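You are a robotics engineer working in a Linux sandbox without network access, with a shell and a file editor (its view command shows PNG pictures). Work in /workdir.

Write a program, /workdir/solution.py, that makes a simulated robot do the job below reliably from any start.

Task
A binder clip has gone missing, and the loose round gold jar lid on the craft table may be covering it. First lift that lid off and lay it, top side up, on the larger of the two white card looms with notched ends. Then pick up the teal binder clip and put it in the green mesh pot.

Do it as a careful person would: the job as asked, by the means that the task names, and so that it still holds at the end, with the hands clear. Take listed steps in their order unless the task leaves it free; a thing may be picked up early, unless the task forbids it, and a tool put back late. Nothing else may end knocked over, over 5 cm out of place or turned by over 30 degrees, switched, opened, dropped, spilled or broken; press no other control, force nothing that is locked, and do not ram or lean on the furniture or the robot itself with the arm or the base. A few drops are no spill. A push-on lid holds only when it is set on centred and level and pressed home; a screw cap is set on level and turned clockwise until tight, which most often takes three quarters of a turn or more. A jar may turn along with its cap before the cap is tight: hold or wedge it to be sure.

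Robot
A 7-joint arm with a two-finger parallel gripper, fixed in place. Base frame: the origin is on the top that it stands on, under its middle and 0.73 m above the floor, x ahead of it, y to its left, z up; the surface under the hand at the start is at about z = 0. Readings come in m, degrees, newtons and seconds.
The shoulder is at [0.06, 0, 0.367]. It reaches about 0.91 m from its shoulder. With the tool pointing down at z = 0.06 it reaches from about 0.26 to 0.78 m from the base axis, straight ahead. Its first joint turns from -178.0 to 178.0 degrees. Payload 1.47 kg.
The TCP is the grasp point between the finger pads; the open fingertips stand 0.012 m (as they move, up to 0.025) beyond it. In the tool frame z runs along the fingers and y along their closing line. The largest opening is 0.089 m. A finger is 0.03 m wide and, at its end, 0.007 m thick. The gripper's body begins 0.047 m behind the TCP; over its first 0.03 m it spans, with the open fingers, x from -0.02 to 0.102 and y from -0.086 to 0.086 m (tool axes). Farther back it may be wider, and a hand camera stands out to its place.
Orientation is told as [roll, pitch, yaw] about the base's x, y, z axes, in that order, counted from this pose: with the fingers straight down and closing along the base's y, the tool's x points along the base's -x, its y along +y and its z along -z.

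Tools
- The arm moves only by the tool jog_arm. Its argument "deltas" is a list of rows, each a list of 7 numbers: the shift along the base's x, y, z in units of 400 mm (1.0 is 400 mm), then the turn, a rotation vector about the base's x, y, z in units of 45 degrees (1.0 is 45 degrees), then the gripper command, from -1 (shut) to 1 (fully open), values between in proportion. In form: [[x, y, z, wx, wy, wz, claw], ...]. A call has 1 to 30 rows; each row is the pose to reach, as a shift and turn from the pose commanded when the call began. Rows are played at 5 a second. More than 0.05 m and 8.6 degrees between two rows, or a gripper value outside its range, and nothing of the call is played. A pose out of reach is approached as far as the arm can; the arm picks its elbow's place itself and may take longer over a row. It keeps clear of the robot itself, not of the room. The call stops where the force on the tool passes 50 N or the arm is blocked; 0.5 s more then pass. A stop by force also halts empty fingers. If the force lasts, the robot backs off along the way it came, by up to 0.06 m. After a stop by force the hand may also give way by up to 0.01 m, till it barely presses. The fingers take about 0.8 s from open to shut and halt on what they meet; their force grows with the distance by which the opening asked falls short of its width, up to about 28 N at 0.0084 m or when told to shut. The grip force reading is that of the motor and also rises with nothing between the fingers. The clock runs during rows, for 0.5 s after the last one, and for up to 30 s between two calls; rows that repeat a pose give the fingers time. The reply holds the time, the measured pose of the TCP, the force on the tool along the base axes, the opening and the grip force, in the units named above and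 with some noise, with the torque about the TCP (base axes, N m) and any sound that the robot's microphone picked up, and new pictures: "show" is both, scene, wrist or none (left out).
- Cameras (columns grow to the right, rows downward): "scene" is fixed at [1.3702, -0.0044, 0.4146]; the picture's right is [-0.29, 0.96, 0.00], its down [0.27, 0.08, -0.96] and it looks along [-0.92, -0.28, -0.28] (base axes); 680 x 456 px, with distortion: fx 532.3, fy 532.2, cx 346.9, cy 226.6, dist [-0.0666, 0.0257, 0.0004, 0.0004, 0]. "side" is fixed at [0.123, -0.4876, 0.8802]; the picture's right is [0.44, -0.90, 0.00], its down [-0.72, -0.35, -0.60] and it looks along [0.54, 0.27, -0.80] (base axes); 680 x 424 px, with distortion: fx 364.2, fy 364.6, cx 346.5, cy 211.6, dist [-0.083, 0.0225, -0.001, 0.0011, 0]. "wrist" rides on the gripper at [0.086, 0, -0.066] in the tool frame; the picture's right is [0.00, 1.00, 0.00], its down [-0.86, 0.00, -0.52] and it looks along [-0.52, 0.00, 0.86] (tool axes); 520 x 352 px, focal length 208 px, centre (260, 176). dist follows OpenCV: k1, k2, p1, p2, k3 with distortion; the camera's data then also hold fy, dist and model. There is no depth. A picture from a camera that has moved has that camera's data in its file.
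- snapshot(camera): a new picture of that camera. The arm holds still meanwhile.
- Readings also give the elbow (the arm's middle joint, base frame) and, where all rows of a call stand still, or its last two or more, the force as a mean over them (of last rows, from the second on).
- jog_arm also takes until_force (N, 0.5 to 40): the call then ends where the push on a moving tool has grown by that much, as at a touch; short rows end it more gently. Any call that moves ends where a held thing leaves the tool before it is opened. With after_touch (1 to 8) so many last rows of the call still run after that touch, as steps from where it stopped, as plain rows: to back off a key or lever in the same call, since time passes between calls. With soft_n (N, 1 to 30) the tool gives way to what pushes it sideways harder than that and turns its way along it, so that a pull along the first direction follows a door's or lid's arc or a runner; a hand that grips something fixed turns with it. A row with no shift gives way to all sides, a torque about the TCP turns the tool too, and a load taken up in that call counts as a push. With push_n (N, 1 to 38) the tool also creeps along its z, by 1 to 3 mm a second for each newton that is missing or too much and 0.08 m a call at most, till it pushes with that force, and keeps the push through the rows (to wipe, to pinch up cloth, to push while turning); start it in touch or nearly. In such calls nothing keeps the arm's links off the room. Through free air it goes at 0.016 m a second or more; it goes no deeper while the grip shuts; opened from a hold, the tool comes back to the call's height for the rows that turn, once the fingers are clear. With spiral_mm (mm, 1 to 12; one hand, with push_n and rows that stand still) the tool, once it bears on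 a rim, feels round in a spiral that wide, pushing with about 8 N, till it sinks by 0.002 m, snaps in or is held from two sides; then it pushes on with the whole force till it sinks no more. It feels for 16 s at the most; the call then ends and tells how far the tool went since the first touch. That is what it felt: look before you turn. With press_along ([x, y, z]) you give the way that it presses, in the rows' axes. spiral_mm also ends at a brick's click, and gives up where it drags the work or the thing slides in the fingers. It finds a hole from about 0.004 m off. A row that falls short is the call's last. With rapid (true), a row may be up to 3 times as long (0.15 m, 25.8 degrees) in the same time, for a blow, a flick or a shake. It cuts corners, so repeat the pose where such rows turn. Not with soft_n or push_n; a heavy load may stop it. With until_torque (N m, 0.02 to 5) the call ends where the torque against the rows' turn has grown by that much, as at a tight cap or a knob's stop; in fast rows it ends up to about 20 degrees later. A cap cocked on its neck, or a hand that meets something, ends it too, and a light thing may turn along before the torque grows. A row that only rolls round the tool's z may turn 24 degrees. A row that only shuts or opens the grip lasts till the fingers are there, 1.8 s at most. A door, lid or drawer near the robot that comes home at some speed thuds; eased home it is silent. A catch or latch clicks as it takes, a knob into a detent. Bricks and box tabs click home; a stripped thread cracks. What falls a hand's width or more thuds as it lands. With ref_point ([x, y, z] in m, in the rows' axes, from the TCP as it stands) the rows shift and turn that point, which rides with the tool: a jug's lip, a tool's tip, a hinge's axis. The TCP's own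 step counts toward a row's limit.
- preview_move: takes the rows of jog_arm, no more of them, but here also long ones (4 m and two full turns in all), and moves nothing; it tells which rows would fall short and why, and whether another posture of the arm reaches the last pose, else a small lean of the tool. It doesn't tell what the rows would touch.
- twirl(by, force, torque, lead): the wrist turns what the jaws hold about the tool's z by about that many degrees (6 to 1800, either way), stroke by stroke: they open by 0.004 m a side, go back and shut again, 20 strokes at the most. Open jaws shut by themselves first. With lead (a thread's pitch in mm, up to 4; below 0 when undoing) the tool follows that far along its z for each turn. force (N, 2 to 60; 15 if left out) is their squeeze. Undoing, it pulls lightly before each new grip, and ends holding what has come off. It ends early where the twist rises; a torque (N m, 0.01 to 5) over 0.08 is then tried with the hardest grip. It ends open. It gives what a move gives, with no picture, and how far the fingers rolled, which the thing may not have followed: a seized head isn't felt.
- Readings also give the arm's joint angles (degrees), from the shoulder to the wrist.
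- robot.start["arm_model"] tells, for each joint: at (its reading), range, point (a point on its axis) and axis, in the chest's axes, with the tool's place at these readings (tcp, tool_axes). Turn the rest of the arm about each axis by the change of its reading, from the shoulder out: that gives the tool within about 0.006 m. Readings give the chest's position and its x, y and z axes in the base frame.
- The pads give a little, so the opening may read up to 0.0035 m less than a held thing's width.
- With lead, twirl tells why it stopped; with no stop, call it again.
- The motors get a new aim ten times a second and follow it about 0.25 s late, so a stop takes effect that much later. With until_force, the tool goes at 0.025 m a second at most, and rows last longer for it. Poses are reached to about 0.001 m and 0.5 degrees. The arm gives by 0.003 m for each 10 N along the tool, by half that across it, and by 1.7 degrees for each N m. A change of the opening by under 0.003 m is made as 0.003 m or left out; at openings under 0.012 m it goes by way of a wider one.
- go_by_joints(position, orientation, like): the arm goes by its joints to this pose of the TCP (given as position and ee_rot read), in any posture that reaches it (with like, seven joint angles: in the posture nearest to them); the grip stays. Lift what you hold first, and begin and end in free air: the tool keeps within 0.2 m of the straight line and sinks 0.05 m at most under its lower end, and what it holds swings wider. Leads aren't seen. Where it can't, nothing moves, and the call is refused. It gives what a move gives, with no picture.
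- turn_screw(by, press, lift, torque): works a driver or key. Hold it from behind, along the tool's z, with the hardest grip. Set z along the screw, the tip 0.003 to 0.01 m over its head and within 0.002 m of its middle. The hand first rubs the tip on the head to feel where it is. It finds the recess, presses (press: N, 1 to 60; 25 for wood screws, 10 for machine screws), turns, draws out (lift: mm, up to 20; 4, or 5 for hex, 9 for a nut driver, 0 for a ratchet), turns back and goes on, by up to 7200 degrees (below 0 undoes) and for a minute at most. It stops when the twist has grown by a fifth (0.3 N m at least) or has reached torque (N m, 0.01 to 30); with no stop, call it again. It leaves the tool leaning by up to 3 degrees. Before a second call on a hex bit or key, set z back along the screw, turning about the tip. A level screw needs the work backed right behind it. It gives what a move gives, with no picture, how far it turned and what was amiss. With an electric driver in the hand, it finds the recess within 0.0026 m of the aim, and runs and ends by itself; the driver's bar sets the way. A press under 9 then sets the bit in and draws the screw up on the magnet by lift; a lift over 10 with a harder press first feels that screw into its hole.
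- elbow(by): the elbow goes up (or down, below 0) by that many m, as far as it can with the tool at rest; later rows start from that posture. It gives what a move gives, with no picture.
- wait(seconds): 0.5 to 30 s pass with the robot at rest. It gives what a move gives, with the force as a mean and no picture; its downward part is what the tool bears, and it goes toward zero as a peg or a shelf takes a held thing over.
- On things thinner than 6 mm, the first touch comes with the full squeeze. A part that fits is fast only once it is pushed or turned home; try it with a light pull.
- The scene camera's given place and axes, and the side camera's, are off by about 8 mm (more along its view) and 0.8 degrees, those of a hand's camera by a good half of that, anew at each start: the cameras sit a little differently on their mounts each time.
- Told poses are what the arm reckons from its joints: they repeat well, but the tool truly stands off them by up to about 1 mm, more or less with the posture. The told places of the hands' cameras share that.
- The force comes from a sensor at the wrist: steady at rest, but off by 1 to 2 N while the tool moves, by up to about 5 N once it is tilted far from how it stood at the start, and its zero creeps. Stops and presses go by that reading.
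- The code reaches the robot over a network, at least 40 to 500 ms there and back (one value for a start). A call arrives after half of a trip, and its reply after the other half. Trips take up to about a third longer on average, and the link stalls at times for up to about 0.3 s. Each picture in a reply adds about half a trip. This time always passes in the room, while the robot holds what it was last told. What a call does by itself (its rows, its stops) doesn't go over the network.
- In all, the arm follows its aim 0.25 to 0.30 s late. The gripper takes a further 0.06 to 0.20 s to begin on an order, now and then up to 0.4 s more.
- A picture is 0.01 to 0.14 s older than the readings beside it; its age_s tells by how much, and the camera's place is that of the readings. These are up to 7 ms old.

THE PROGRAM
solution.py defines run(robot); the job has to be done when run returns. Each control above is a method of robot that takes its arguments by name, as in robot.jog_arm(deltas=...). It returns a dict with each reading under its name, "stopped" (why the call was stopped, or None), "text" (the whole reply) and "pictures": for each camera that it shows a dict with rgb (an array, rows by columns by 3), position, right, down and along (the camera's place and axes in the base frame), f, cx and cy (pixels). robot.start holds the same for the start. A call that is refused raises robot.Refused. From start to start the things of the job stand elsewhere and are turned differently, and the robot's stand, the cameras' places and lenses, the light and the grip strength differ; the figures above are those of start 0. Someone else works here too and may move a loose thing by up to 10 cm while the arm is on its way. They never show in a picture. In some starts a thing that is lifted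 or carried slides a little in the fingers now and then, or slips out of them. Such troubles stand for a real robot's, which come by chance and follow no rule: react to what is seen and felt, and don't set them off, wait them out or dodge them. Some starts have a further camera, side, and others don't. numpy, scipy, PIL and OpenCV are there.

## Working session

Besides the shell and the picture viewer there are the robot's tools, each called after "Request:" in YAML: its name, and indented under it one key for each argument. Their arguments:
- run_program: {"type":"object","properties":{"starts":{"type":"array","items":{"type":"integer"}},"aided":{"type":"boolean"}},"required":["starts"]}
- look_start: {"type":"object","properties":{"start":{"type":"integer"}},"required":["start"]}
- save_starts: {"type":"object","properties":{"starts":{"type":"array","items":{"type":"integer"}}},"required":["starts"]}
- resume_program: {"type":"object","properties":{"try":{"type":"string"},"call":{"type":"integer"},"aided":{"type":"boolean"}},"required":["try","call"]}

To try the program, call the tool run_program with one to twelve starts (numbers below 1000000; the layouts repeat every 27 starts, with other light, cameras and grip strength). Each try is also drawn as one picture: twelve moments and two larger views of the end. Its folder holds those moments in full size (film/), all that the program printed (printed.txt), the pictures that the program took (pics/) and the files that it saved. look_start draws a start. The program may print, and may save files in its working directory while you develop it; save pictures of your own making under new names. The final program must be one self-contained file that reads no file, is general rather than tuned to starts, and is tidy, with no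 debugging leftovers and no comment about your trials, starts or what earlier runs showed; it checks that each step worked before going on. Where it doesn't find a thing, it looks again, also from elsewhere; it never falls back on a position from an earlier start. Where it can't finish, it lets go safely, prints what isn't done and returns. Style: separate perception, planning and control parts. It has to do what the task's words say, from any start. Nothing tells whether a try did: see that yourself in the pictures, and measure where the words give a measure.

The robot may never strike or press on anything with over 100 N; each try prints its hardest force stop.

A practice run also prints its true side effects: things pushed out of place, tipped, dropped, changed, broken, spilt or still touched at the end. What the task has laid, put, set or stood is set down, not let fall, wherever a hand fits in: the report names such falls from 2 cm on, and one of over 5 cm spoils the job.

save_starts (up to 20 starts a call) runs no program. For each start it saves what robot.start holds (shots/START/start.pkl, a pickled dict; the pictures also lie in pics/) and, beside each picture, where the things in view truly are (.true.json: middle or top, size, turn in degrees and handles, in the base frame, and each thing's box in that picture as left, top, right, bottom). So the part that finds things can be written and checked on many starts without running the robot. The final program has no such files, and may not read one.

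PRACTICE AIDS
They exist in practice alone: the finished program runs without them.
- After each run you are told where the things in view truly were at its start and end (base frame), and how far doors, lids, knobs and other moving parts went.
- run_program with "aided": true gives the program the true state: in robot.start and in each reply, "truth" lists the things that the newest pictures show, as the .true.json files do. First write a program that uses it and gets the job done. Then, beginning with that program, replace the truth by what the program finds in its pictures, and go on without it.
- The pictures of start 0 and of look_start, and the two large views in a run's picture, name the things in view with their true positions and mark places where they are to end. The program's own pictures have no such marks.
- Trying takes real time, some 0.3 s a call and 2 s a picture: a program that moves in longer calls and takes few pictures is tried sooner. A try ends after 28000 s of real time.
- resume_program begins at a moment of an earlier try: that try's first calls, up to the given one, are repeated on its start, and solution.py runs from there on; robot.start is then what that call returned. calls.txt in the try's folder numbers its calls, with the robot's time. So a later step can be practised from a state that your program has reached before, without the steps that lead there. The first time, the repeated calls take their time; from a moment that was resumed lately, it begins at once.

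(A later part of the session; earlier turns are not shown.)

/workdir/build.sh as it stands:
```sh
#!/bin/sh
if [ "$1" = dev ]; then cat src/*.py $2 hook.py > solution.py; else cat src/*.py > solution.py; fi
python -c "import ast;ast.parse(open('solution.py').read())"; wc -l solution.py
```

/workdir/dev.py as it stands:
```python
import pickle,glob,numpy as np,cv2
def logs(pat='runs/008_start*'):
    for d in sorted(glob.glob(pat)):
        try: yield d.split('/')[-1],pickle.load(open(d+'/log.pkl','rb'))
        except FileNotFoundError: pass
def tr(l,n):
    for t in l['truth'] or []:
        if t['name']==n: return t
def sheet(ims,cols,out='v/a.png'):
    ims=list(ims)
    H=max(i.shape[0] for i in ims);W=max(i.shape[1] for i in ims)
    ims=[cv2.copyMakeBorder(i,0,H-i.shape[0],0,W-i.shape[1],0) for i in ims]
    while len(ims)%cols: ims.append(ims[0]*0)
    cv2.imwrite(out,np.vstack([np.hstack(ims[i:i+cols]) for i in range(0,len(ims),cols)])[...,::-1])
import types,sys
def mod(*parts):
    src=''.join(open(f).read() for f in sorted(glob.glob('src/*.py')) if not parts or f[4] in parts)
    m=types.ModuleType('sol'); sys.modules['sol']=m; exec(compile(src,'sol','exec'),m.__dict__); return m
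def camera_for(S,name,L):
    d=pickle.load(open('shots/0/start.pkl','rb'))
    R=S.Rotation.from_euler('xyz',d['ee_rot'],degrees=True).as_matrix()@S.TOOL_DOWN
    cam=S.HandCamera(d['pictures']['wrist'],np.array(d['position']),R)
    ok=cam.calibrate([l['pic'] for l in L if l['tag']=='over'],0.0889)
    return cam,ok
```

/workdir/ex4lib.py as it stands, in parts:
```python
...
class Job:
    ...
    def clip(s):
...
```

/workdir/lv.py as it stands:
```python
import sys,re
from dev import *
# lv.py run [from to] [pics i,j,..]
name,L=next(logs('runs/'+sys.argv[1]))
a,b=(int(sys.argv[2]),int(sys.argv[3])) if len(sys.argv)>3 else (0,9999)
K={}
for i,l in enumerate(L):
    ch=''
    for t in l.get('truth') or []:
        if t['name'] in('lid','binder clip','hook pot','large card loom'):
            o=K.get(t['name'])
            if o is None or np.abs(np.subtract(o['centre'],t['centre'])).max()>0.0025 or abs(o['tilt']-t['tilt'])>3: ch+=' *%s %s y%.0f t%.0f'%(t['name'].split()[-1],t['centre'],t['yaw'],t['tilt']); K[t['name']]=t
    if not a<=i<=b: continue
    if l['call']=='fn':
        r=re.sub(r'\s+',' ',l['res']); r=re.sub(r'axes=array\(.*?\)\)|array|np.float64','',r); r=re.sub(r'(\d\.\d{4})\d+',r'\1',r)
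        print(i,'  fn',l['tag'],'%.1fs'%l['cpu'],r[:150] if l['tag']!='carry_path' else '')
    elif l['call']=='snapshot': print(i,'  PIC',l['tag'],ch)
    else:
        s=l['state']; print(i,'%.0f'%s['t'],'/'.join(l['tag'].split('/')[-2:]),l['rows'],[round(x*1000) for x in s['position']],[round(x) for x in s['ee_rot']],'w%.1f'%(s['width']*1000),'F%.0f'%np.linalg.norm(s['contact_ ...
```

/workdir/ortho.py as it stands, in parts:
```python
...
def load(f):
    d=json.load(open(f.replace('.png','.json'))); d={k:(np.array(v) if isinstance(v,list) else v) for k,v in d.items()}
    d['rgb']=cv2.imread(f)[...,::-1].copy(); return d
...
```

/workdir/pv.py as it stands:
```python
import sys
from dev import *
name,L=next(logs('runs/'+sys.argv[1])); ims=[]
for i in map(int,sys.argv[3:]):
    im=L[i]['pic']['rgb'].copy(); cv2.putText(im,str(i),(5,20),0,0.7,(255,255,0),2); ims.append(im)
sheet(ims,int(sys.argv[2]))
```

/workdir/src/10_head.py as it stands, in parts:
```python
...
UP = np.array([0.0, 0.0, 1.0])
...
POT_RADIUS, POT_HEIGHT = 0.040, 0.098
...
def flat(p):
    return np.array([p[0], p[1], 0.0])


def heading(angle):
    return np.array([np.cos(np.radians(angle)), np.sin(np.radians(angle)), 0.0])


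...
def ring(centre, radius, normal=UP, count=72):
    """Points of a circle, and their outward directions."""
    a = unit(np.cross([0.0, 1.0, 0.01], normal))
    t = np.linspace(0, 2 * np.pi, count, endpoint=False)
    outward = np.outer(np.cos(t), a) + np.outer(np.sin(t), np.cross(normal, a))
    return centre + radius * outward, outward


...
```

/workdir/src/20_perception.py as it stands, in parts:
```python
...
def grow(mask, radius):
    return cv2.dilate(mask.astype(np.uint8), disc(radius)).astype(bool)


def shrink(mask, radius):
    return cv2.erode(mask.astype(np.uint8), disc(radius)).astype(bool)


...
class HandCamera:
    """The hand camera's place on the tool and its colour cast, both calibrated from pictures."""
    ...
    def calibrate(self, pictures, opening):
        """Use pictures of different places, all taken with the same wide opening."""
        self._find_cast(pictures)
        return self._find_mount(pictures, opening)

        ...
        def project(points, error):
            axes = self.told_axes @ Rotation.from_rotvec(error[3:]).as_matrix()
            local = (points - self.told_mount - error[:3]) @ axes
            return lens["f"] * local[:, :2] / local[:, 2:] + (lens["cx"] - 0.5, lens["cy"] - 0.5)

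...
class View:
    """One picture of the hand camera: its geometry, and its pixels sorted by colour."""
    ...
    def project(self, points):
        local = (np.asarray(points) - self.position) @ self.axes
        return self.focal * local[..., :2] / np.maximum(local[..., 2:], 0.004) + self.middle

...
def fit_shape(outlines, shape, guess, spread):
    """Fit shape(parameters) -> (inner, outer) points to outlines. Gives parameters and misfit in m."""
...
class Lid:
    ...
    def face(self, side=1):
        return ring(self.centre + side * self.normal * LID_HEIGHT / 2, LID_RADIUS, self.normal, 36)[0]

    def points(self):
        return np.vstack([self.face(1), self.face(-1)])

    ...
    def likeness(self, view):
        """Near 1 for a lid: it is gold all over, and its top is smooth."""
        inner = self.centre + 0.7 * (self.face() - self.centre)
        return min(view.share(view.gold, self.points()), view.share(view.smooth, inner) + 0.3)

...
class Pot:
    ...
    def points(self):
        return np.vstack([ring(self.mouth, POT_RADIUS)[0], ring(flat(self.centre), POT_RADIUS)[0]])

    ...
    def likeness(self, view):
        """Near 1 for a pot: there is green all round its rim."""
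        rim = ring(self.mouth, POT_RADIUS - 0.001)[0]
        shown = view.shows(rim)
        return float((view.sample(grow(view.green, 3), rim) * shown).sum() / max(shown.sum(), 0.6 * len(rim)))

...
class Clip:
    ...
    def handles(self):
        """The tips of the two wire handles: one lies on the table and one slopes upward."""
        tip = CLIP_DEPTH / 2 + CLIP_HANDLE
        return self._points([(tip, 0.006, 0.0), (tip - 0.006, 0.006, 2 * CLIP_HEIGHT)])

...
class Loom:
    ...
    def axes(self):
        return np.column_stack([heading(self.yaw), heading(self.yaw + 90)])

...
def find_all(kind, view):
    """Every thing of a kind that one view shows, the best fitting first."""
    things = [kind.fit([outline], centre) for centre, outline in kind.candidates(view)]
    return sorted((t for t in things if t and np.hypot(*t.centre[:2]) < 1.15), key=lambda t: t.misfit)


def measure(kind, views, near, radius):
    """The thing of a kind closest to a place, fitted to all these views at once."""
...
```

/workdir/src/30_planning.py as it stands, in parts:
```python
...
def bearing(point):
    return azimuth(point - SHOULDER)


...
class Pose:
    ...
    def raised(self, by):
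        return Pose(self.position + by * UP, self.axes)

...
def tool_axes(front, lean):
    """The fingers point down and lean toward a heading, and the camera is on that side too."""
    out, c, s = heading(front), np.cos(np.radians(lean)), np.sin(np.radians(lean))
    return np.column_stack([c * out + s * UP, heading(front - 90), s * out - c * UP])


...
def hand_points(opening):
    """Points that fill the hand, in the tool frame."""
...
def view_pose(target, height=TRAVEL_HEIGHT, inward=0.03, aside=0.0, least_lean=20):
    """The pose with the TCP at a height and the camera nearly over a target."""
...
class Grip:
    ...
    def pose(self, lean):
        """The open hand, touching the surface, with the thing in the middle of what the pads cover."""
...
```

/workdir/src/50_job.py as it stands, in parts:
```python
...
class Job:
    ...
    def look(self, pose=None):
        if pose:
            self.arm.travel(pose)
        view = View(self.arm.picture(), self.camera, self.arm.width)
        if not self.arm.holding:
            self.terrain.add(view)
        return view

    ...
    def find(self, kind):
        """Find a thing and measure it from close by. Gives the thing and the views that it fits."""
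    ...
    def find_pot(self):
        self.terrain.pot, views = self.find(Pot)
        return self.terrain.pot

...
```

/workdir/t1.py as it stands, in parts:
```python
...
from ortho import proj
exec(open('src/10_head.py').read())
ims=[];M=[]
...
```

```bash
cd /workdir; python pv.py 010_start1 3 2 4 27 33 35 38; python lv.py 010_start2 | grep -v "travel/follow" | cut -c1-190
```

```text
0 4 survey/take_posture 0 [562, 184, 340] [0, 28, -160] w88.8 F0   *lid [0.582, -0.561, 0.015] y-1 t17 *loom [0.5, -0.441, 0.003] y0 t0 *clip [0.584, -0.563, 0.005] y-8 t0 *pot [0.676, -0.01
2   PIC _run_code/survey 
4   PIC _run_code/survey 
6   PIC _run_code/survey 
8   PIC _run_code/survey 
11   PIC survey/find_pot/find/search/look 
13   PIC survey/find_pot/find/search/look 
15   PIC survey/find_pot/find/search/look 
17   PIC survey/find_pot/find/search/look 
19   PIC survey/find_pot/find/search/look 
21   PIC survey/find_pot/find/search/look 
23   PIC survey/find_pot/find/search/look 
25   PIC survey/find_pot/find/search/look 
27   PIC survey/find_pot/find/search/look 
29   PIC survey/find_pot/find/search/look 
31   PIC survey/find_pot/find/search/look 
33   PIC survey/find_pot/find/inspect/look 
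35   PIC survey/find_pot/find/inspect/look 
36   fn measure 0.0s Pot(centre=([ 0.6776, -0.014 , 0.049 ]), misfit=0.0005)
38   PIC lay_lid_on_loom/find/inspect/look 
40   PIC lay_lid_on_loom/find/inspect/look 
41   fn measure 0.0s Lid(centre=([ 0.5845, -0.5595, 0.0112]), normal=([-0.0141, -0.3237, 0.946 ]), misfit=0.0002)
43   PIC lay_lid_on_loom/find_loom/is_notched/look 
45   PIC lay_lid_on_loom/find_loom/measure_card/look 
46   fn plan_grasp 0.4s (Grip(centre=([ 0.5845, -0.5595, 0. ]), front=-92.4974, width=0.054, opening=0.068, bite=0.008, slack=0.002, hover=0.045, cost=(0.0)), Pose(position=(
48 81 pick/set_opening 2 [584, -557, 148] [0, 22, 87] w68.0 F0  
49 85 pick/feel 16 [585, -557, 68] [0, 22, 88] w68.0 F0  
50   PIC lay_lid_on_loom/pick/look 
51   fn measure 0.0s Lid(centre=([ 0.5839, -0.5602, 0.012 ]), normal=([-0.0869, -0.4185, 0.9041]), misfit=0.0004)
52   fn plan_grasp 0.5s (Grip(centre=([ 0.5839, -0.5602, 0. ]), front=-101.7353, width=0.054, opening=0.068, bite=0.008, slack=0.002, hover=0.045, cost=(0.0)), Pose(position=
54 89 pick/set_opening 2 [585, -557, 148] [0, 30, 78] w68.0 F0  
55 93 pick/feel 16 [584, -558, 69] [0, 30, 78] w68.0 F0  
56   PIC lay_lid_on_loom/pick/look 
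57   fn measure 0.0s Lid(centre=([ 0.5839, -0.5602, 0.0116]), normal=([-0.0928, -0.4056, 0.9093]), misfit=0.0004)
58   fn plan_grasp 0.5s (Grip(centre=([ 0.5839, -0.5602, 0. ]), front=-102.8933, width=0.054, opening=0.068, bite=0.008, slack=0.002, hover=0.045, cost=(0.0)), Pose(position=
59 95 pick/follow 1 [585, -557, 69] [0, 32, 77] w68.0 F0  
60 97 touch_down/feel 8 [584, -558, 32] [0, 32, 77] w68.0 F0  
61 99 touch_down/feel 9 [585, -558, 24] [0, 32, 77] w68.0 F1 stopped in row 6: the for 
62 100 pick/follow 1 [585, -558, 28] [0, 32, 77] w68.0 F0  
63 102 shut/set_opening 2 [584, -558, 29] [0, 32, 77] w53.5 F0  
64 103 pick/follow 3 [586, -557, 49] [0, 32, 77] w53.5 F0   *lid [0.585, -0.561, 0.036] y0 t17
65   fn plan_set_down 0.0s Pose(position=([ 0.4594, -0.4264, 0.0401]), 
66   fn carry_path 0.1s 
67 106 carry/follow 10 [460, -427, 58] [0, 32, 127] w53.5 F0   *lid [0.462, -0.43, 0.045] y50 t17
68 107 touch_down/feel 3 [459, -427, 47] [0, 32, 127] w53.5 F1   *lid [0.461, -0.43, 0.034] y50 t17
69 110 touch_down/feel 9 [460, -426, 33] [0, 32, 127] w53.5 F1 stopped in row 9: the for  *lid [0.462, -0.429, 0.02] y50 t17
70 112 lay_lid_on_loom/set_opening 2 [460, -426, 33] [0, 32, 127] w67.2 F0   *lid [0.46, -0.427, 0.013] y50 t0
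72   PIC lay_lid_on_loom/lid_is_on_loom/find/search/look 
74   PIC lay_lid_on_loom/lid_is_on_loom/find/inspect/look 
75   fn measure 0.0s Lid(centre=([ 0.463 , -0.4261, 0.0105]), normal=([ 0.1685, -0.1379, 0.976 ]), misfit=0.0003)
77   PIC lay_lid_on_loom/lid_is_on_loom/find_loom/measure_card/look 
78 119 let_go/follow 1 [431, -366, 220] [0, 20, 136] w67.2 F0  
80   PIC lay_lid_on_loom/find/search/look 
82   PIC lay_lid_on_loom/find/inspect/look 
83   fn measure 0.0s Lid(centre=([ 0.4628, -0.4261, 0.0105]), normal=([ 0.1292, -0.1432, 0.9812]), misfit=0.0003)
85   PIC lay_lid_on_loom/find_loom/measure_card/look 
86   fn plan_grasp 0.9s (Grip(centre=([ 0.4628, -0.4261, 0. ]), front=-47.9482, width=0.054, opening=0.068, bite=0.008, slack=0.002, hover=0.045, cost=(0.0)), Pose(position=(
88 128 pick/set_opening 2 [461, -423, 147] [0, 8, 132] w67.2 F0  
89 132 pick/feel 17 [461, -424, 66] [0, 8, 132] w67.2 F0  
90   PIC lay_lid_on_loom/pick/look 
91   fn measure 0.0s Lid(centre=([ 0.4628, -0.4264, 0.0089]), normal=([ 0.0706, -0.0893, 0.9935]), misfit=0.0003)
92   fn plan_grasp 0.9s (Grip(centre=([ 0.4628, -0.4264, 0. ]), front=-51.6705, width=0.054, opening=0.068, bite=0.008, slack=0.002, hover=0.045, cost=(0.0)), Pose(position=(
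93 134 pick/follow 1 [461, -425, 65] [0, 8, 128] w67.2 F0  
94 136 touch_down/feel 8 [462, -424, 28] [0, 8, 129] w67.2 F0  
95 138 touch_down/feel 9 [461, -424, 26] [0, 8, 129] w67.2 F0 stopped in row 3: the for 
96 139 touch_down/feel 8 [461, -424, 26] [0, 8, 129] w67.5 F1 stopped in row 2: the for 
97 140 pick/follow 1 [461, -424, 31] [0, 8, 129] w67.2 F0  
98 141 shut/set_opening 2 [461, -424, 31] [0, 8, 129] w53.2 F0   *lid [0.463, -0.426, 0.013] y50 t0
99 142 pick/follow 2 [460, -424, 51] [0, 8, 129] w53.2 F0   *lid [0.463, -0.426, 0.033] y50 t0
100   fn plan_set_down 0.0s Pose(position=([ 0.4597, -0.4269, 0.0377]), 
101   fn carry_path 0.1s 
102 144 carry/follow 1 [460, -427, 56] [0, 8, 129] w53.2 F0   *lid [0.462, -0.43, 0.037] y50 t0
103 145 touch_down/feel 3 [459, -427, 45] [0, 8, 129] w53.2 F0   *lid [0.461, -0.429, 0.026] y50 t0
104 147 touch_down/feel 9 [460, -427, 31] [0, 8, 129] w53.2 F0 stopped in row 9: the for  *lid [0.462, -0.43, 0.013] y50 t0
105 149 lay_lid_on_loom/set_opening 2 [460, -427, 31] [0, 8, 129] w67.5 F0  
107   PIC lay_lid_on_loom/lid_is_on_loom/find/search/look 
109   PIC lay_lid_on_loom/lid_is_on_loom/find/inspect/look 
110   fn measure 0.0s Lid(centre=([ 0.4646, -0.4286, 0.0107]), normal=([ 0.1026, -0.1392, 0.9849]), misfit=0.0002)
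112   PIC lay_lid_on_loom/lid_is_on_loom/find_loom/measure_card/look 
114   PIC put_clip_in_pot/find/search/look 
116   PIC put_clip_in_pot/find/inspect/look 
117   fn measure 0.0s Clip(centre=([ 0.585 , -0.5694, 0.0078]), yaw=(84.1369), misfit=0.0010)
118   fn plan_grasp 0.3s (Grip(centre=([ 0.585 , -0.5694, 0.0028]), front=(264.1369), width=0.0250, opening=0.0400, bite=0.0035, slack=0.0007, hover=0.03, cost=(2.4492e-15)), 
120 163 pick/set_opening 2 [586, -569, 148] [0, 28, 84] w39.5 F0  
121 167 pick/feel 18 [585, -569, 61] [0, 28, 84] w39.5 F0  
122   PIC put_clip_in_pot/pick/look 
123   fn measure 0.0s Clip(centre=([ 0.585 , -0.5698, 0.0066]), yaw=(82.1418), misfit=0.0013)
124   fn plan_grasp 0.3s (Grip(centre=([ 0.585 , -0.5698, 0.0016]), front=(262.1418), width=0.0250, opening=0.0400, bite=0.0035, slack=0.0007, hover=0.03, cost=(2.4492e-15)), 
125 169 pick/follow 1 [586, -569, 60] [0, 30, 82] w39.5 F0  
126 170 touch_down/feel 5 [585, -568, 36] [0, 30, 82] w39.5 F0  
127 172 touch_down/feel 9 [586, -568, 28] [0, 30, 82] w39.5 F1 stopped in row 7: the for 
128 173 pick/follow 1 [586, -568, 30] [0, 30, 82] w39.5 F0  
129 175 shut/set_opening 2 [585, -568, 30] [0, 30, 82] w24.9 F0  
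130 176 pick/follow 2 [585, -567, 49] [0, 30, 82] w24.9 F1   *clip [0.586, -0.562, 0.024] y-7 t0
131   PIC put_clip_in_pot/look 
132   fn carry_path 0.1s 
133 183 carry/follow 30 [482, -79, 86] [1, 22, 159] w24.9 F0   *clip [0.474, -0.076, 0.062] y69 t8
134 186 carry/follow 9 [590, 24, 148] [0, 20, -177] w24.9 F0   *clip [0.581, 0.024, 0.124] y93 t10
136   PIC put_clip_in_pot/lower_into_pot/find_pot/find/search/look 
138   PIC put_clip_in_pot/lower_into_pot/find_pot/find/inspect/look 
139   fn measure 0.0s Pot(centre=([ 0.6602, -0.0941, 0.049 ]), misfit=0.0008)
140   fn plan_release 0.0s Pose(position=([ 0.6602, -0.0941, 0.0907]), 
142   PIC put_clip_in_pot/lower_into_pot/look 
143   fn measure 0.0s Pot(centre=([ 0.6601, -0.0935, 0.049 ]), misfit=0.0002)
144 194 lower_into_pot/feel 12 [661, -95, 92] [0, 4, 171] w24.9 F0   *clip [0.646, -0.092, 0.071] y81 t26
145 195 put_clip_in_pot/set_opening 2 [661, -95, 92] [0, 4, 171] w31.1 F0   *clip [0.639, -0.093, 0.009] y78 t0
147   PIC put_clip_in_pot/clip_is_in_pot/find_pot/find/search/look 
149   PIC put_clip_in_pot/clip_is_in_pot/find_pot/find/inspect/look 
150   fn measure 0.0s Pot(centre=([ 0.6601, -0.0936, 0.049 ]), misfit=0.0005)
152   PIC put_clip_in_pot/clip_is_in_pot/look 
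154   PIC <lambda>/lid_is_on_loom/find/search/look 
156   PIC <lambda>/lid_is_on_loom/find/inspect/look 
157   fn measure 0.0s Lid(centre=([ 0.4648, -0.4286, 0.0092]), normal=([ 0.0999, -0.1717, 0.9801]), misfit=0.0002)
159   PIC <lambda>/lid_is_on_loom/find_loom/measure_card/look 
161   PIC <lambda>/lay_lid_on_loom/find/search/look 
163   PIC <lambda>/lay_lid_on_loom/find/inspect/look 
164   fn measure 0.0s Lid(centre=([ 0.4645, -0.4287, 0.0111]), normal=([ 0.1188, -0.0958, 0.9883]), misfit=0.0002)
166   PIC <lambda>/lay_lid_on_loom/find_loom/measure_card/look 
167   fn plan_grasp 0.9s (Grip(centre=([ 0.4645, -0.4287, 0. ]), front=-38.8989, width=0.054, opening=0.068, bite=0.008, slack=0.002, hover=0.045, cost=(0.0)), Pose(position=(
169 218 pick/set_opening 2 [463, -426, 149] [0, 8, 141] w68.0 F0  
170 222 pick/feel 17 [463, -428, 66] [0, 8, 141] w68.0 F0  
171   PIC <lambda>/lay_lid_on_loom/pick/look 
172   fn measure 0.0s Lid(centre=([ 0.4645, -0.4289, 0.01 ]), normal=([ 0.0524, -0.0508, 0.9973]), misfit=0.0002)
173   fn plan_grasp 1.0s (Grip(centre=([ 0.4645, -0.4289, 0.0005]), front=-44.1117, width=0.054, opening=0.068, bite=0.008, slack=0.002, hover=0.045, cost=(0.0)), Pose(positio
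174 225 pick/follow 1 [462, -426, 65] [0, 8, 136] w68.0 F0  
175 227 touch_down/feel 8 [462, -427, 29] [0, 8, 136] w68.0 F0  
176 228 touch_down/feel 9 [463, -428, 26] [0, 8, 136] w68.0 F0 stopped in row 4: the for 
177 230 touch_down/feel 8 [463, -428, 26] [0, 8, 136] w68.3 F0 stopped in row 2: the for 
178 231 pick/follow 1 [463, -427, 30] [0, 8, 136] w68.0 F1  
179 233 shut/set_opening 2 [463, -427, 30] [0, 8, 136] w54.0 F0  
180 234 pick/follow 3 [463, -428, 52] [0, 8, 136] w54.0 F0   *lid [0.464, -0.429, 0.034] y50 t0
181   fn plan_set_down 0.0s Pose(position=([ 0.4604, -0.4288, 0.0354]), 
182   fn carry_path 0.1s 
183 235 carry/follow 1 [461, -429, 54] [0, 8, 136] w54.0 F0  
184 236 touch_down/feel 3 [460, -428, 42] [0, 8, 136] w54.0 F1   *lid [0.462, -0.429, 0.024] y50 t0
185 239 touch_down/feel 9 [460, -430, 31] [0, 8, 136] w54.0 F0 stopped in row 9: the for  *lid [0.461, -0.43, 0.013] y50 t0
186 240 lay_lid_on_loom/set_opening 2 [460, -429, 31] [0, 8, 136] w68.0 F1  
188   PIC <lambda>/lay_lid_on_loom/lid_is_on_loom/find/search/look 
190   PIC <lambda>/lay_lid_on_loom/lid_is_on_loom/find/inspect/look 
191   fn measure 0.0s Lid(centre=([ 0.4638, -0.4288, 0.0119]), normal=([ 0.0837, -0.1271, 0.9884]), misfit=0.0002)
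193   PIC <lambda>/lay_lid_on_loom/lid_is_on_loom/find_loom/measure_card/look 
194 248 let_go/follow 1 [431, -368, 219] [0, 20, 135] w68.0 F0  
```

View /workdir/v/a.png

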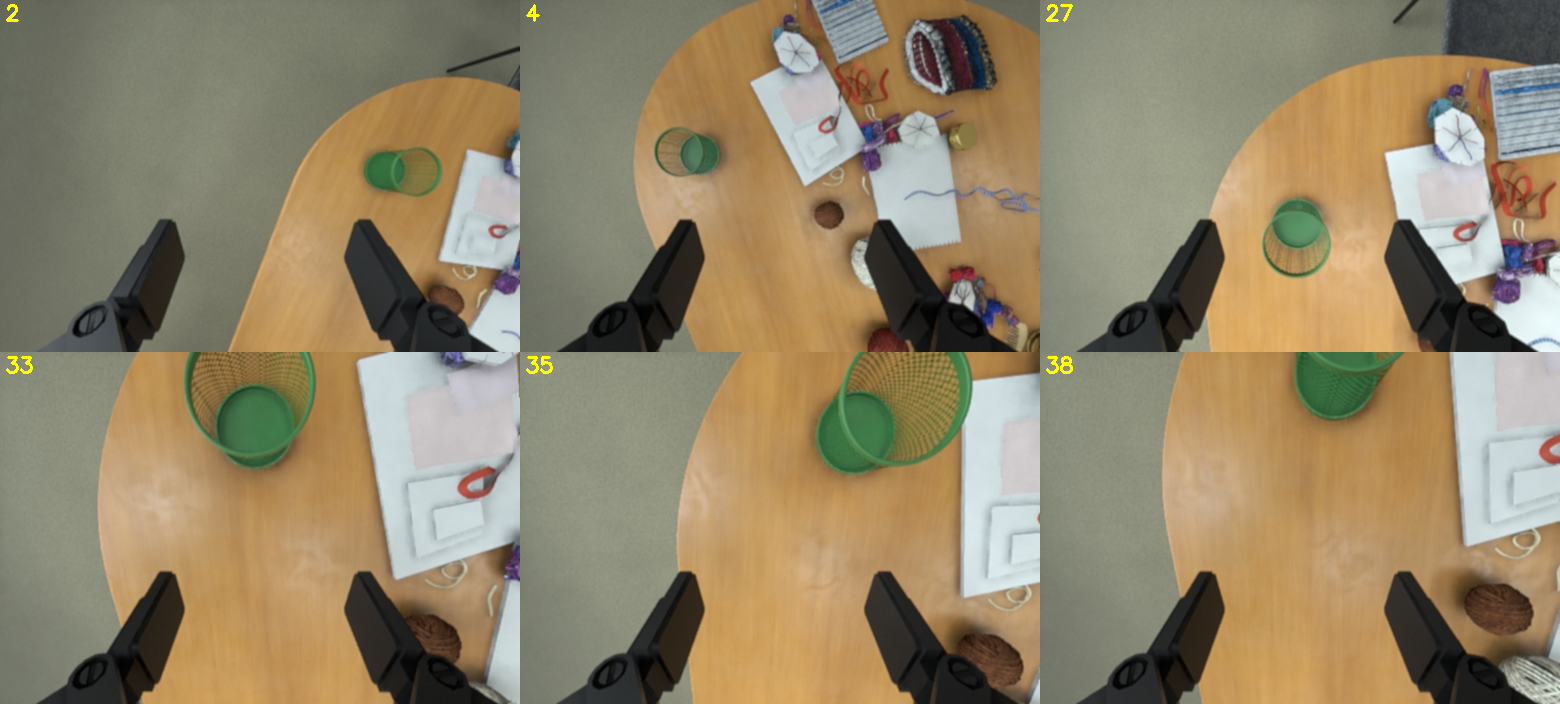

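```bash
cd /workdir; cat >> dev.py <<'E'
def cam_for(S,L):
    d=pickle.load(open('shots/0/start.pkl','rb'))
    R=S.Rotation.from_euler('xyz',d['ee_rot'],degrees=True).as_matrix()@S.TOOL_DOWN
    cam=S.HandCamera(d['pictures']['wrist'],np.array(d['position']),R)
    P=[l['pic'] for l in L if l['tag']=='over' or (l.get('call')=='snapshot' and l['tag'].endswith('survey'))]
    cam.ok=cam.calibrate(P,0.0888); return cam
def vw(S,cam,l): return S.View(l['pic'],cam,l['state']['width'])
def zoom(S,v,l,pts,mask=None,r=40,k=5,lines=()):
    c=v.project(pts).mean(0).round().astype(int); im=l['pic']['rgb']
    M=np.float32([[k,0,k*(r-c[0])+(k-1)/2],[0,k,k*(r-c[1])+(k-1)/2]])
    z=cv2.warpAffine(im,M,(2*r*k,2*r*k),flags=cv2.INTER_NEAREST)
    if mask is not None:
        m=cv2.warpAffine(mask.astype(np.uint8),M,(2*r*k,2*r*k),flags=cv2.INTER_NEAREST)
        cv2.drawContours(z,cv2.findContours(m,cv2.RETR_LIST,cv2.CHAIN_APPROX_NONE)[0],-1,(255,0,255),1)
    for p in (pts,)+tuple(lines):
        q=(v.project(p)@M[:,:2].T+M[:,2]).round().astype(np.int32); cv2.polylines(z,[cv2.convexHull(q)],True,(255,0,0),1)
    return z
E
cat > t7.py <<'E'
from dev import *
S=mod(); name,L=next(logs('runs/010_start2')); cam=cam_for(S,L); ims=[]
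for i in (38,40,50,72,74):
    l=L[i]; v=vw(S,cam,l); t=tr(l,'lid'); a=np.radians(t['tilt'])
    lid=S.Lid(np.array(t['centre']),np.sin(a)*S.heading(-95)+np.cos(a)*S.UP)
    ims.append(zoom(S,v,l,lid.points(),v.gold,*((40,5) if i!=50 else (66,3)),lines=[lid.face()]))
for i in (114,116,122,72,131):
    l=L[i]; v=vw(S,cam,l); t=tr(l,'binder clip')
    c=S.Clip(np.array(t['centre'])-0.007*S.heading(t['yaw']+90),t['yaw']+90)
    ims.append(zoom(S,v,l,c.points(),v.teal,*((20,10) if i<120 else (40,5)),lines=[c.handles()]))
sheet(ims,5)
E
python t7.py
```

```text
(no output)
```

View /workdir/v/a.png

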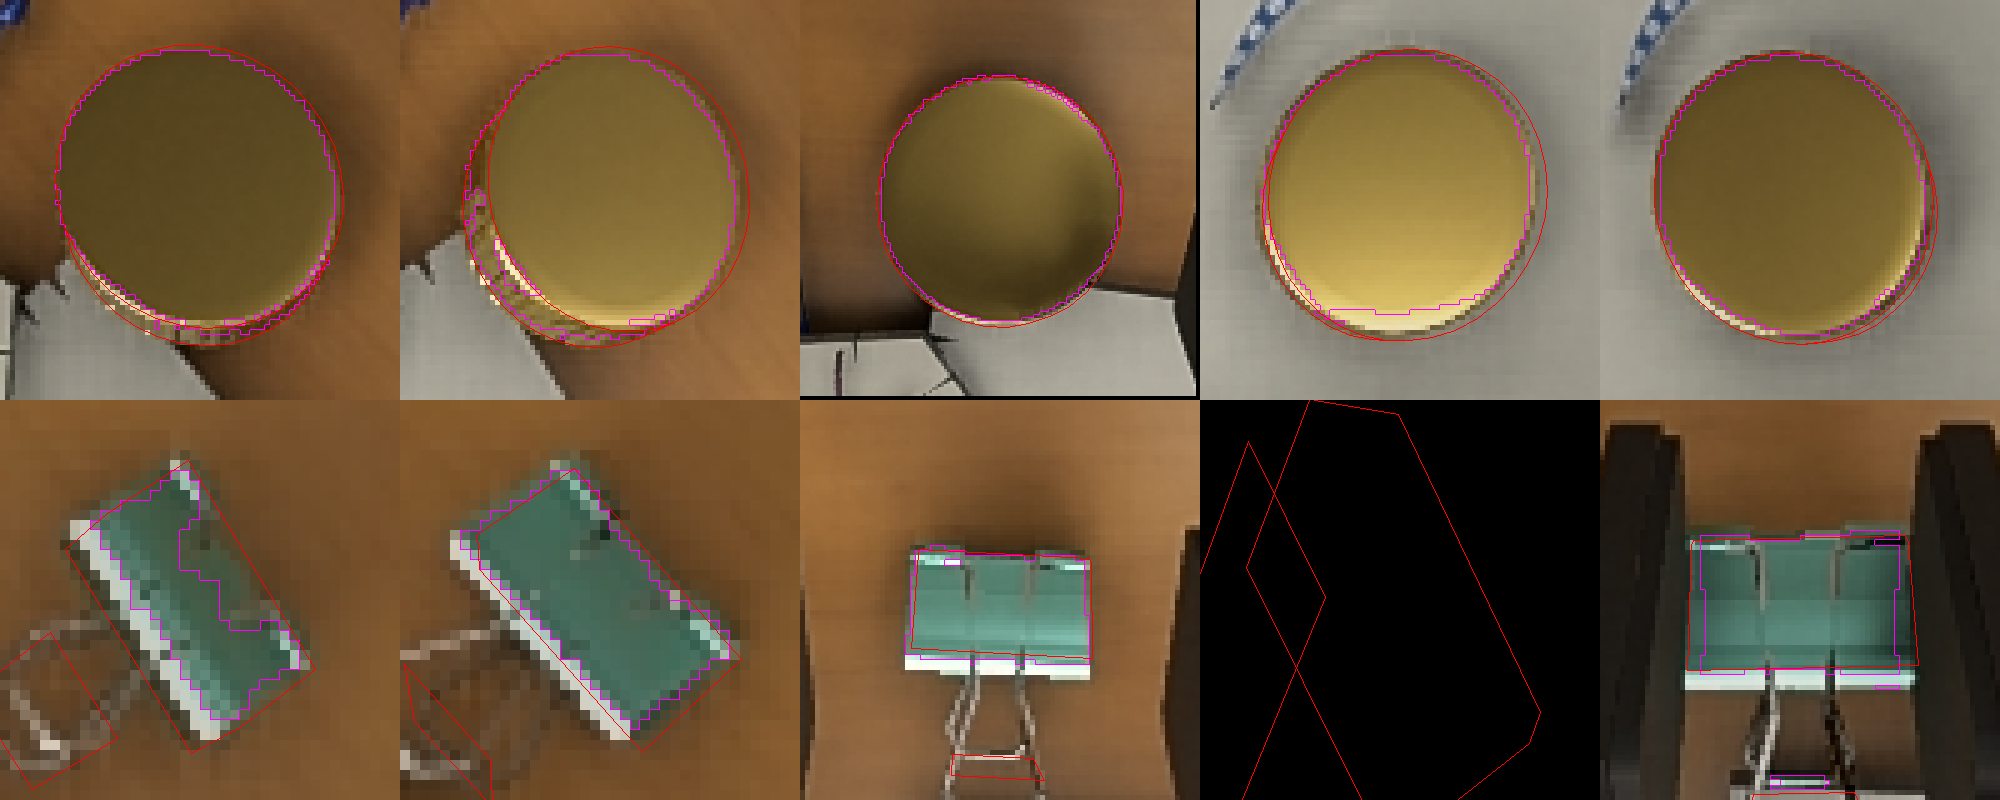

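```bash
cd /workdir; cat > ed.py <<'E'
def sub(f,a,b):
    f={'H':'src/10_head.py','P':'src/20_perception.py','Q':'src/30_planning.py','C':'src/40_control.py','J':'src/50_job.py'}.get(f,f)
    s=open(f).read(); assert s.count(a)==1,(f,s.count(a),a); open(f,'w').write(s.replace(a,b))
E
python - <<'E'
from ed import sub
sub('P',"""        glare = (rgb[..., :2].min(axis=2) > 238) & (v < -0.12) & (yellowness > 0.12)
        self.gold = usable & ((yellowness > 0.2) & (u > -0.02) & (v < -0.33) | glare)
""","""        glint = usable & (level > 1.2 * cv2.medianBlur(np.clip(level, 0, 255).astype(np.uint8), 15))
        gold = usable & (yellowness > 0.2) & (u > -0.02) & (v < -0.33)
        pale_gold = usable & (v < -0.16) & (u < -0.38 * v) & (u > -0.04) | (rgb[..., :2].min(axis=2) > 246)
        self.gold = gold | pale_gold & grow(shrink(gold, 2), 8)
""")
sub('P',"""        self.teal = usable & (u < -0.11) & (v > 0.55 * u) & (v < -0.3 * u) & (level > 0.45 * wood_level)
""","""        teal = usable & (u < -0.11) & (v > 0.55 * u) & (v < -0.3 * u) & (level > 0.45 * wood_level)
        self.teal = teal | glint & (u < 0.02) & grow(shrink(teal, 1), 4)
""")
sub('P',"""        def shape(p):
            points = Pot(np.append(p, 0.0)).points()
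            return points, points

        values, misfit = fit_shape(outlines, shape, near[:2], [0.1, 0.1])
        return Pot(np.append(values, POT_HEIGHT / 2), misfit) if misfit < 0.0035 else None
""","""        def whole(p):
            points = Pot(np.append(p, 0.0)).points()
            return points, points

        def without_thin_rim(p):
            return ring(np.append(p, 0.0), 0.9 * POT_RADIUS)[0], whole(p)[0]

        for shape in (whole, without_thin_rim):
            values, misfit = fit_shape(outlines, shape, near[:2], [0.1, 0.1])
            if misfit < 0.002:
                return Pot(np.append(values, POT_HEIGHT / 2), misfit)
        return None
""")
sub('J',"""        self.find_pot()

    def search""","""        pots = [(pot.likeness(view), pot) for view in self.overview for pot in find_all(Pot, view)]
        self.terrain.pot = max(pots, key=lambda found: found[0])[1] if pots else self.find_pot()
        self.last_seen[Pot] = self.terrain.pot.centre

    def search""")
sub('J',"""        for inward, aside in ((0.03, -0.04), (0.03, 0.04), (0.08, 0.0), (-0.03, 0.0)):
            view = self.look(view_pose(place, inward=inward, aside=aside))
            for other in (v for v in views if np.linalg.norm(v.position - view.position) > 0.04):
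                thing = measure(kind, [other, view], place, 0.04)
""","""        for inward, aside in ((0.01, -0.05), (0.03, 0.05), (0.07, -0.02), (-0.03, 0.0)):
            view = self.look(view_pose(place, inward=inward, aside=aside))
            seen = [t.centre for t in find_all(kind, view) if np.linalg.norm(flat(t.centre - place)) < 0.13]
            if not seen and not views:
                break
            place = min(seen, key=lambda centre: np.linalg.norm(centre - place), default=place)
            for other in (v for v in views if np.linalg.norm(v.position - view.position) > 0.04):
                thing = measure(kind, [other, view], place, 0.03)
""")
sub('J',"yield [self.look(view_pose(hint, aside=0.04))]","yield [self.look(view_pose(hint, aside=0.05))]")
sub('J',"view_pose(self.terrain.pot.centre, aside=0.04)","view_pose(self.terrain.pot.centre, aside=0.05)")
sub('J',"self.terrain.pot, views = self.find(Pot)","self.terrain.pot = self.find(Pot)[0]")
sub('C',"expected.raised(-0.010), step=0.002","expected.raised(-0.018), step=0.002")
sub('Q',"0.05 * (abs(angle) + pose.spin)","0.06 * abs(angle) + 0.03 * pose.spin")
sub('P',"lid.tilt < 10 and","lid.tilt < 14 and")
E
cat > t8.py <<'E'
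from dev import *
S=mod(); np.set_printoptions(precision=4,suppress=True)
for op,lean,real in ((0.031,14,0.0786),(0.031,25,0.0846),(0.016,14,0.0714)):
    h=S.hand_points(op); A=S.tool_axes(0,lean)
    for r in (0.034,0.036,0.038,0.040):
        for d in np.arange(-0.03,0.05,0.0005):
            p=(np.array([0,0,0.098])+d*A[:,2])+h@A.T
            if ((p[:,2]<0.098)&(np.hypot(p[:,0],p[:,1])>r)).any(): break
        print(op,lean,real,r,round(0.098+d*A[2,2],4))
E
python t8.py; python t7.py
```

```text
0.031 14 0.0786 0.034 0.0902
0.031 14 0.0786 0.036 0.0849
0.031 14 0.0786 0.038 0.0849
0.031 14 0.0786 0.04 0.0796
0.031 25 0.0846 0.034 0.0944
0.031 25 0.0846 0.036 0.0889
0.031 25 0.0846 0.038 0.0889
0.031 25 0.0846 0.04 0.0889
0.016 14 0.0714 0.034 0.08
0.016 14 0.0714 0.036 0.08
0.016 14 0.0714 0.038 0.0747
0.016 14 0.0714 0.04 0.0747
```

View /workdir/v/a.png

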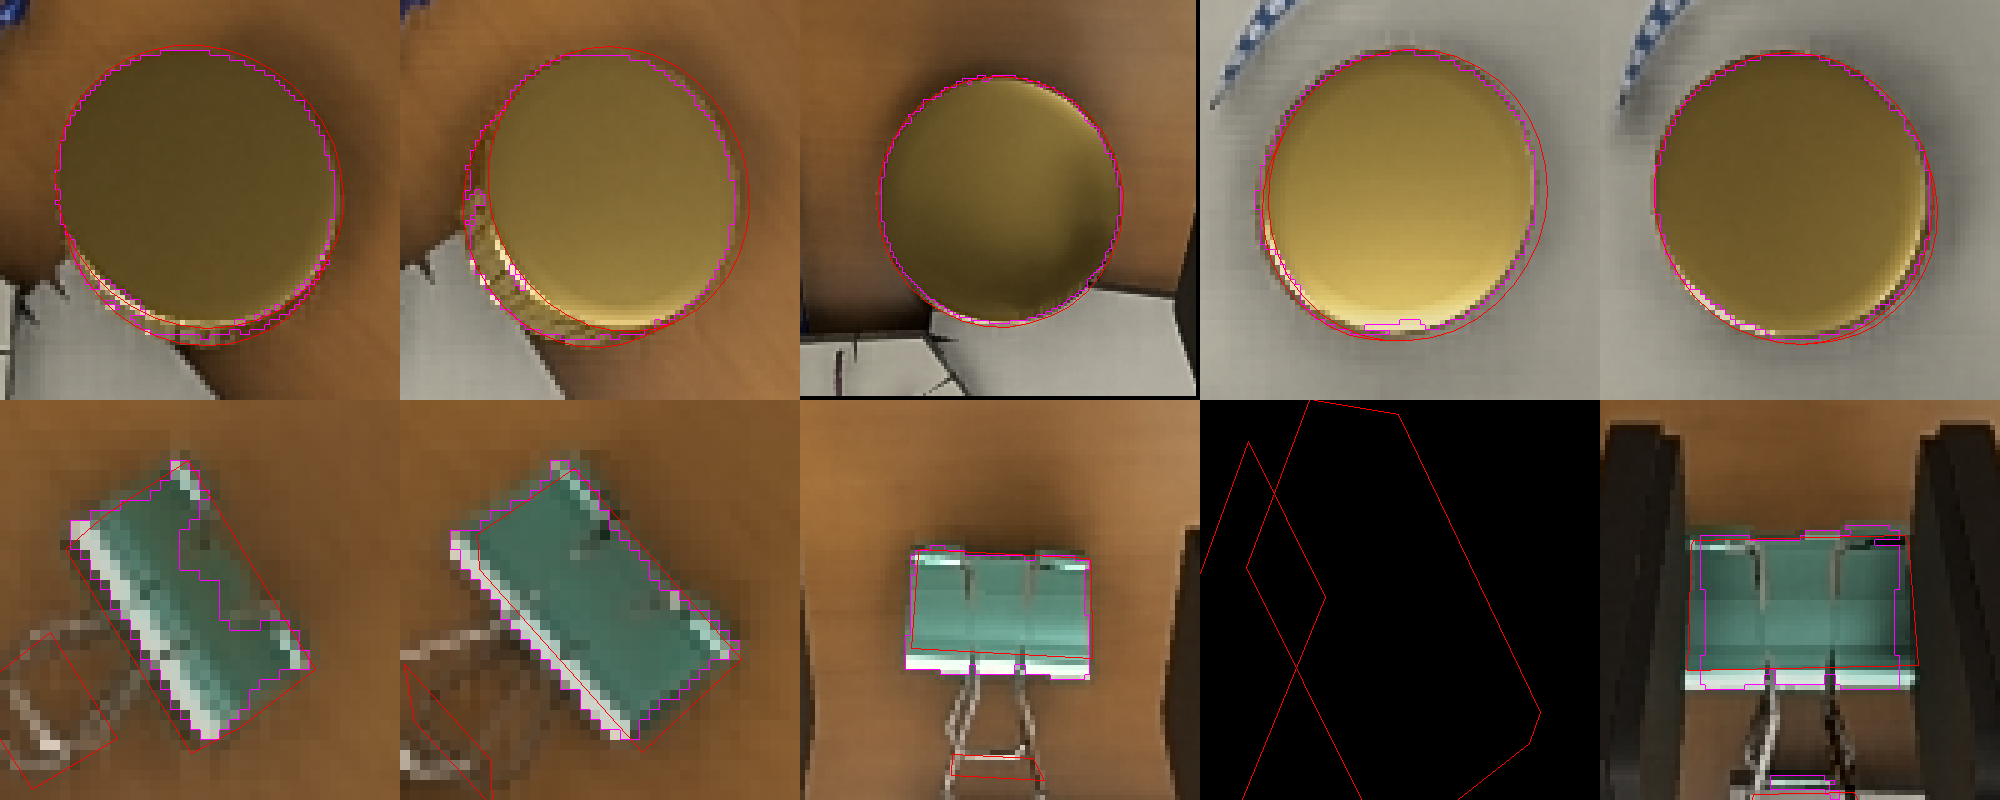

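```bash
cd /workdir; python - <<'E'
from ed import sub
sub('Q',"""        axes, options = tool_axes(bearing(pot.centre), lean), []
        turned = points @ axes.T
        for shift in np.arange(-0.02, 0.021, 0.002):
            offset = shift * heading(bearing(pot.centre))
            outside = np.linalg.norm((turned + offset)[:, :2], axis=1) > POT_RADIUS - 0.006
            options.append(Pose(pot.mouth + offset + (0.003 - turned[outside, 2].min()) * UP, axes))
        pose = min(options, key=lambda option: option.position[2])
""","""        axes = tool_axes(bearing(pot.centre), lean)
        placed = points @ axes.T + shifts[:, None]
        over_rim = np.linalg.norm(placed[..., :2], axis=-1) > POT_RADIUS - 0.003
        heights = ndimage.maximum_filter1d(-np.where(over_rim, placed[..., 2], 1.0).min(axis=1), 7)
        best = np.argmin(ndimage.gaussian_filter1d(heights, 1.5))
        pose = Pose(pot.mouth + shifts[best] + heights[best] * UP, axes)
""")
sub('Q',"""    points = np.vstack([hand_points(opening), load])
    for lean in range(4, 60):""","""    points = np.vstack([hand_points(opening), load])
    shifts = np.outer(np.arange(-0.025, 0.025, 0.001), heading(bearing(pot.centre)))
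    for lean in range(4, 60, 2):""")
E
./build.sh dev
```

```text
1306 solution.py
```

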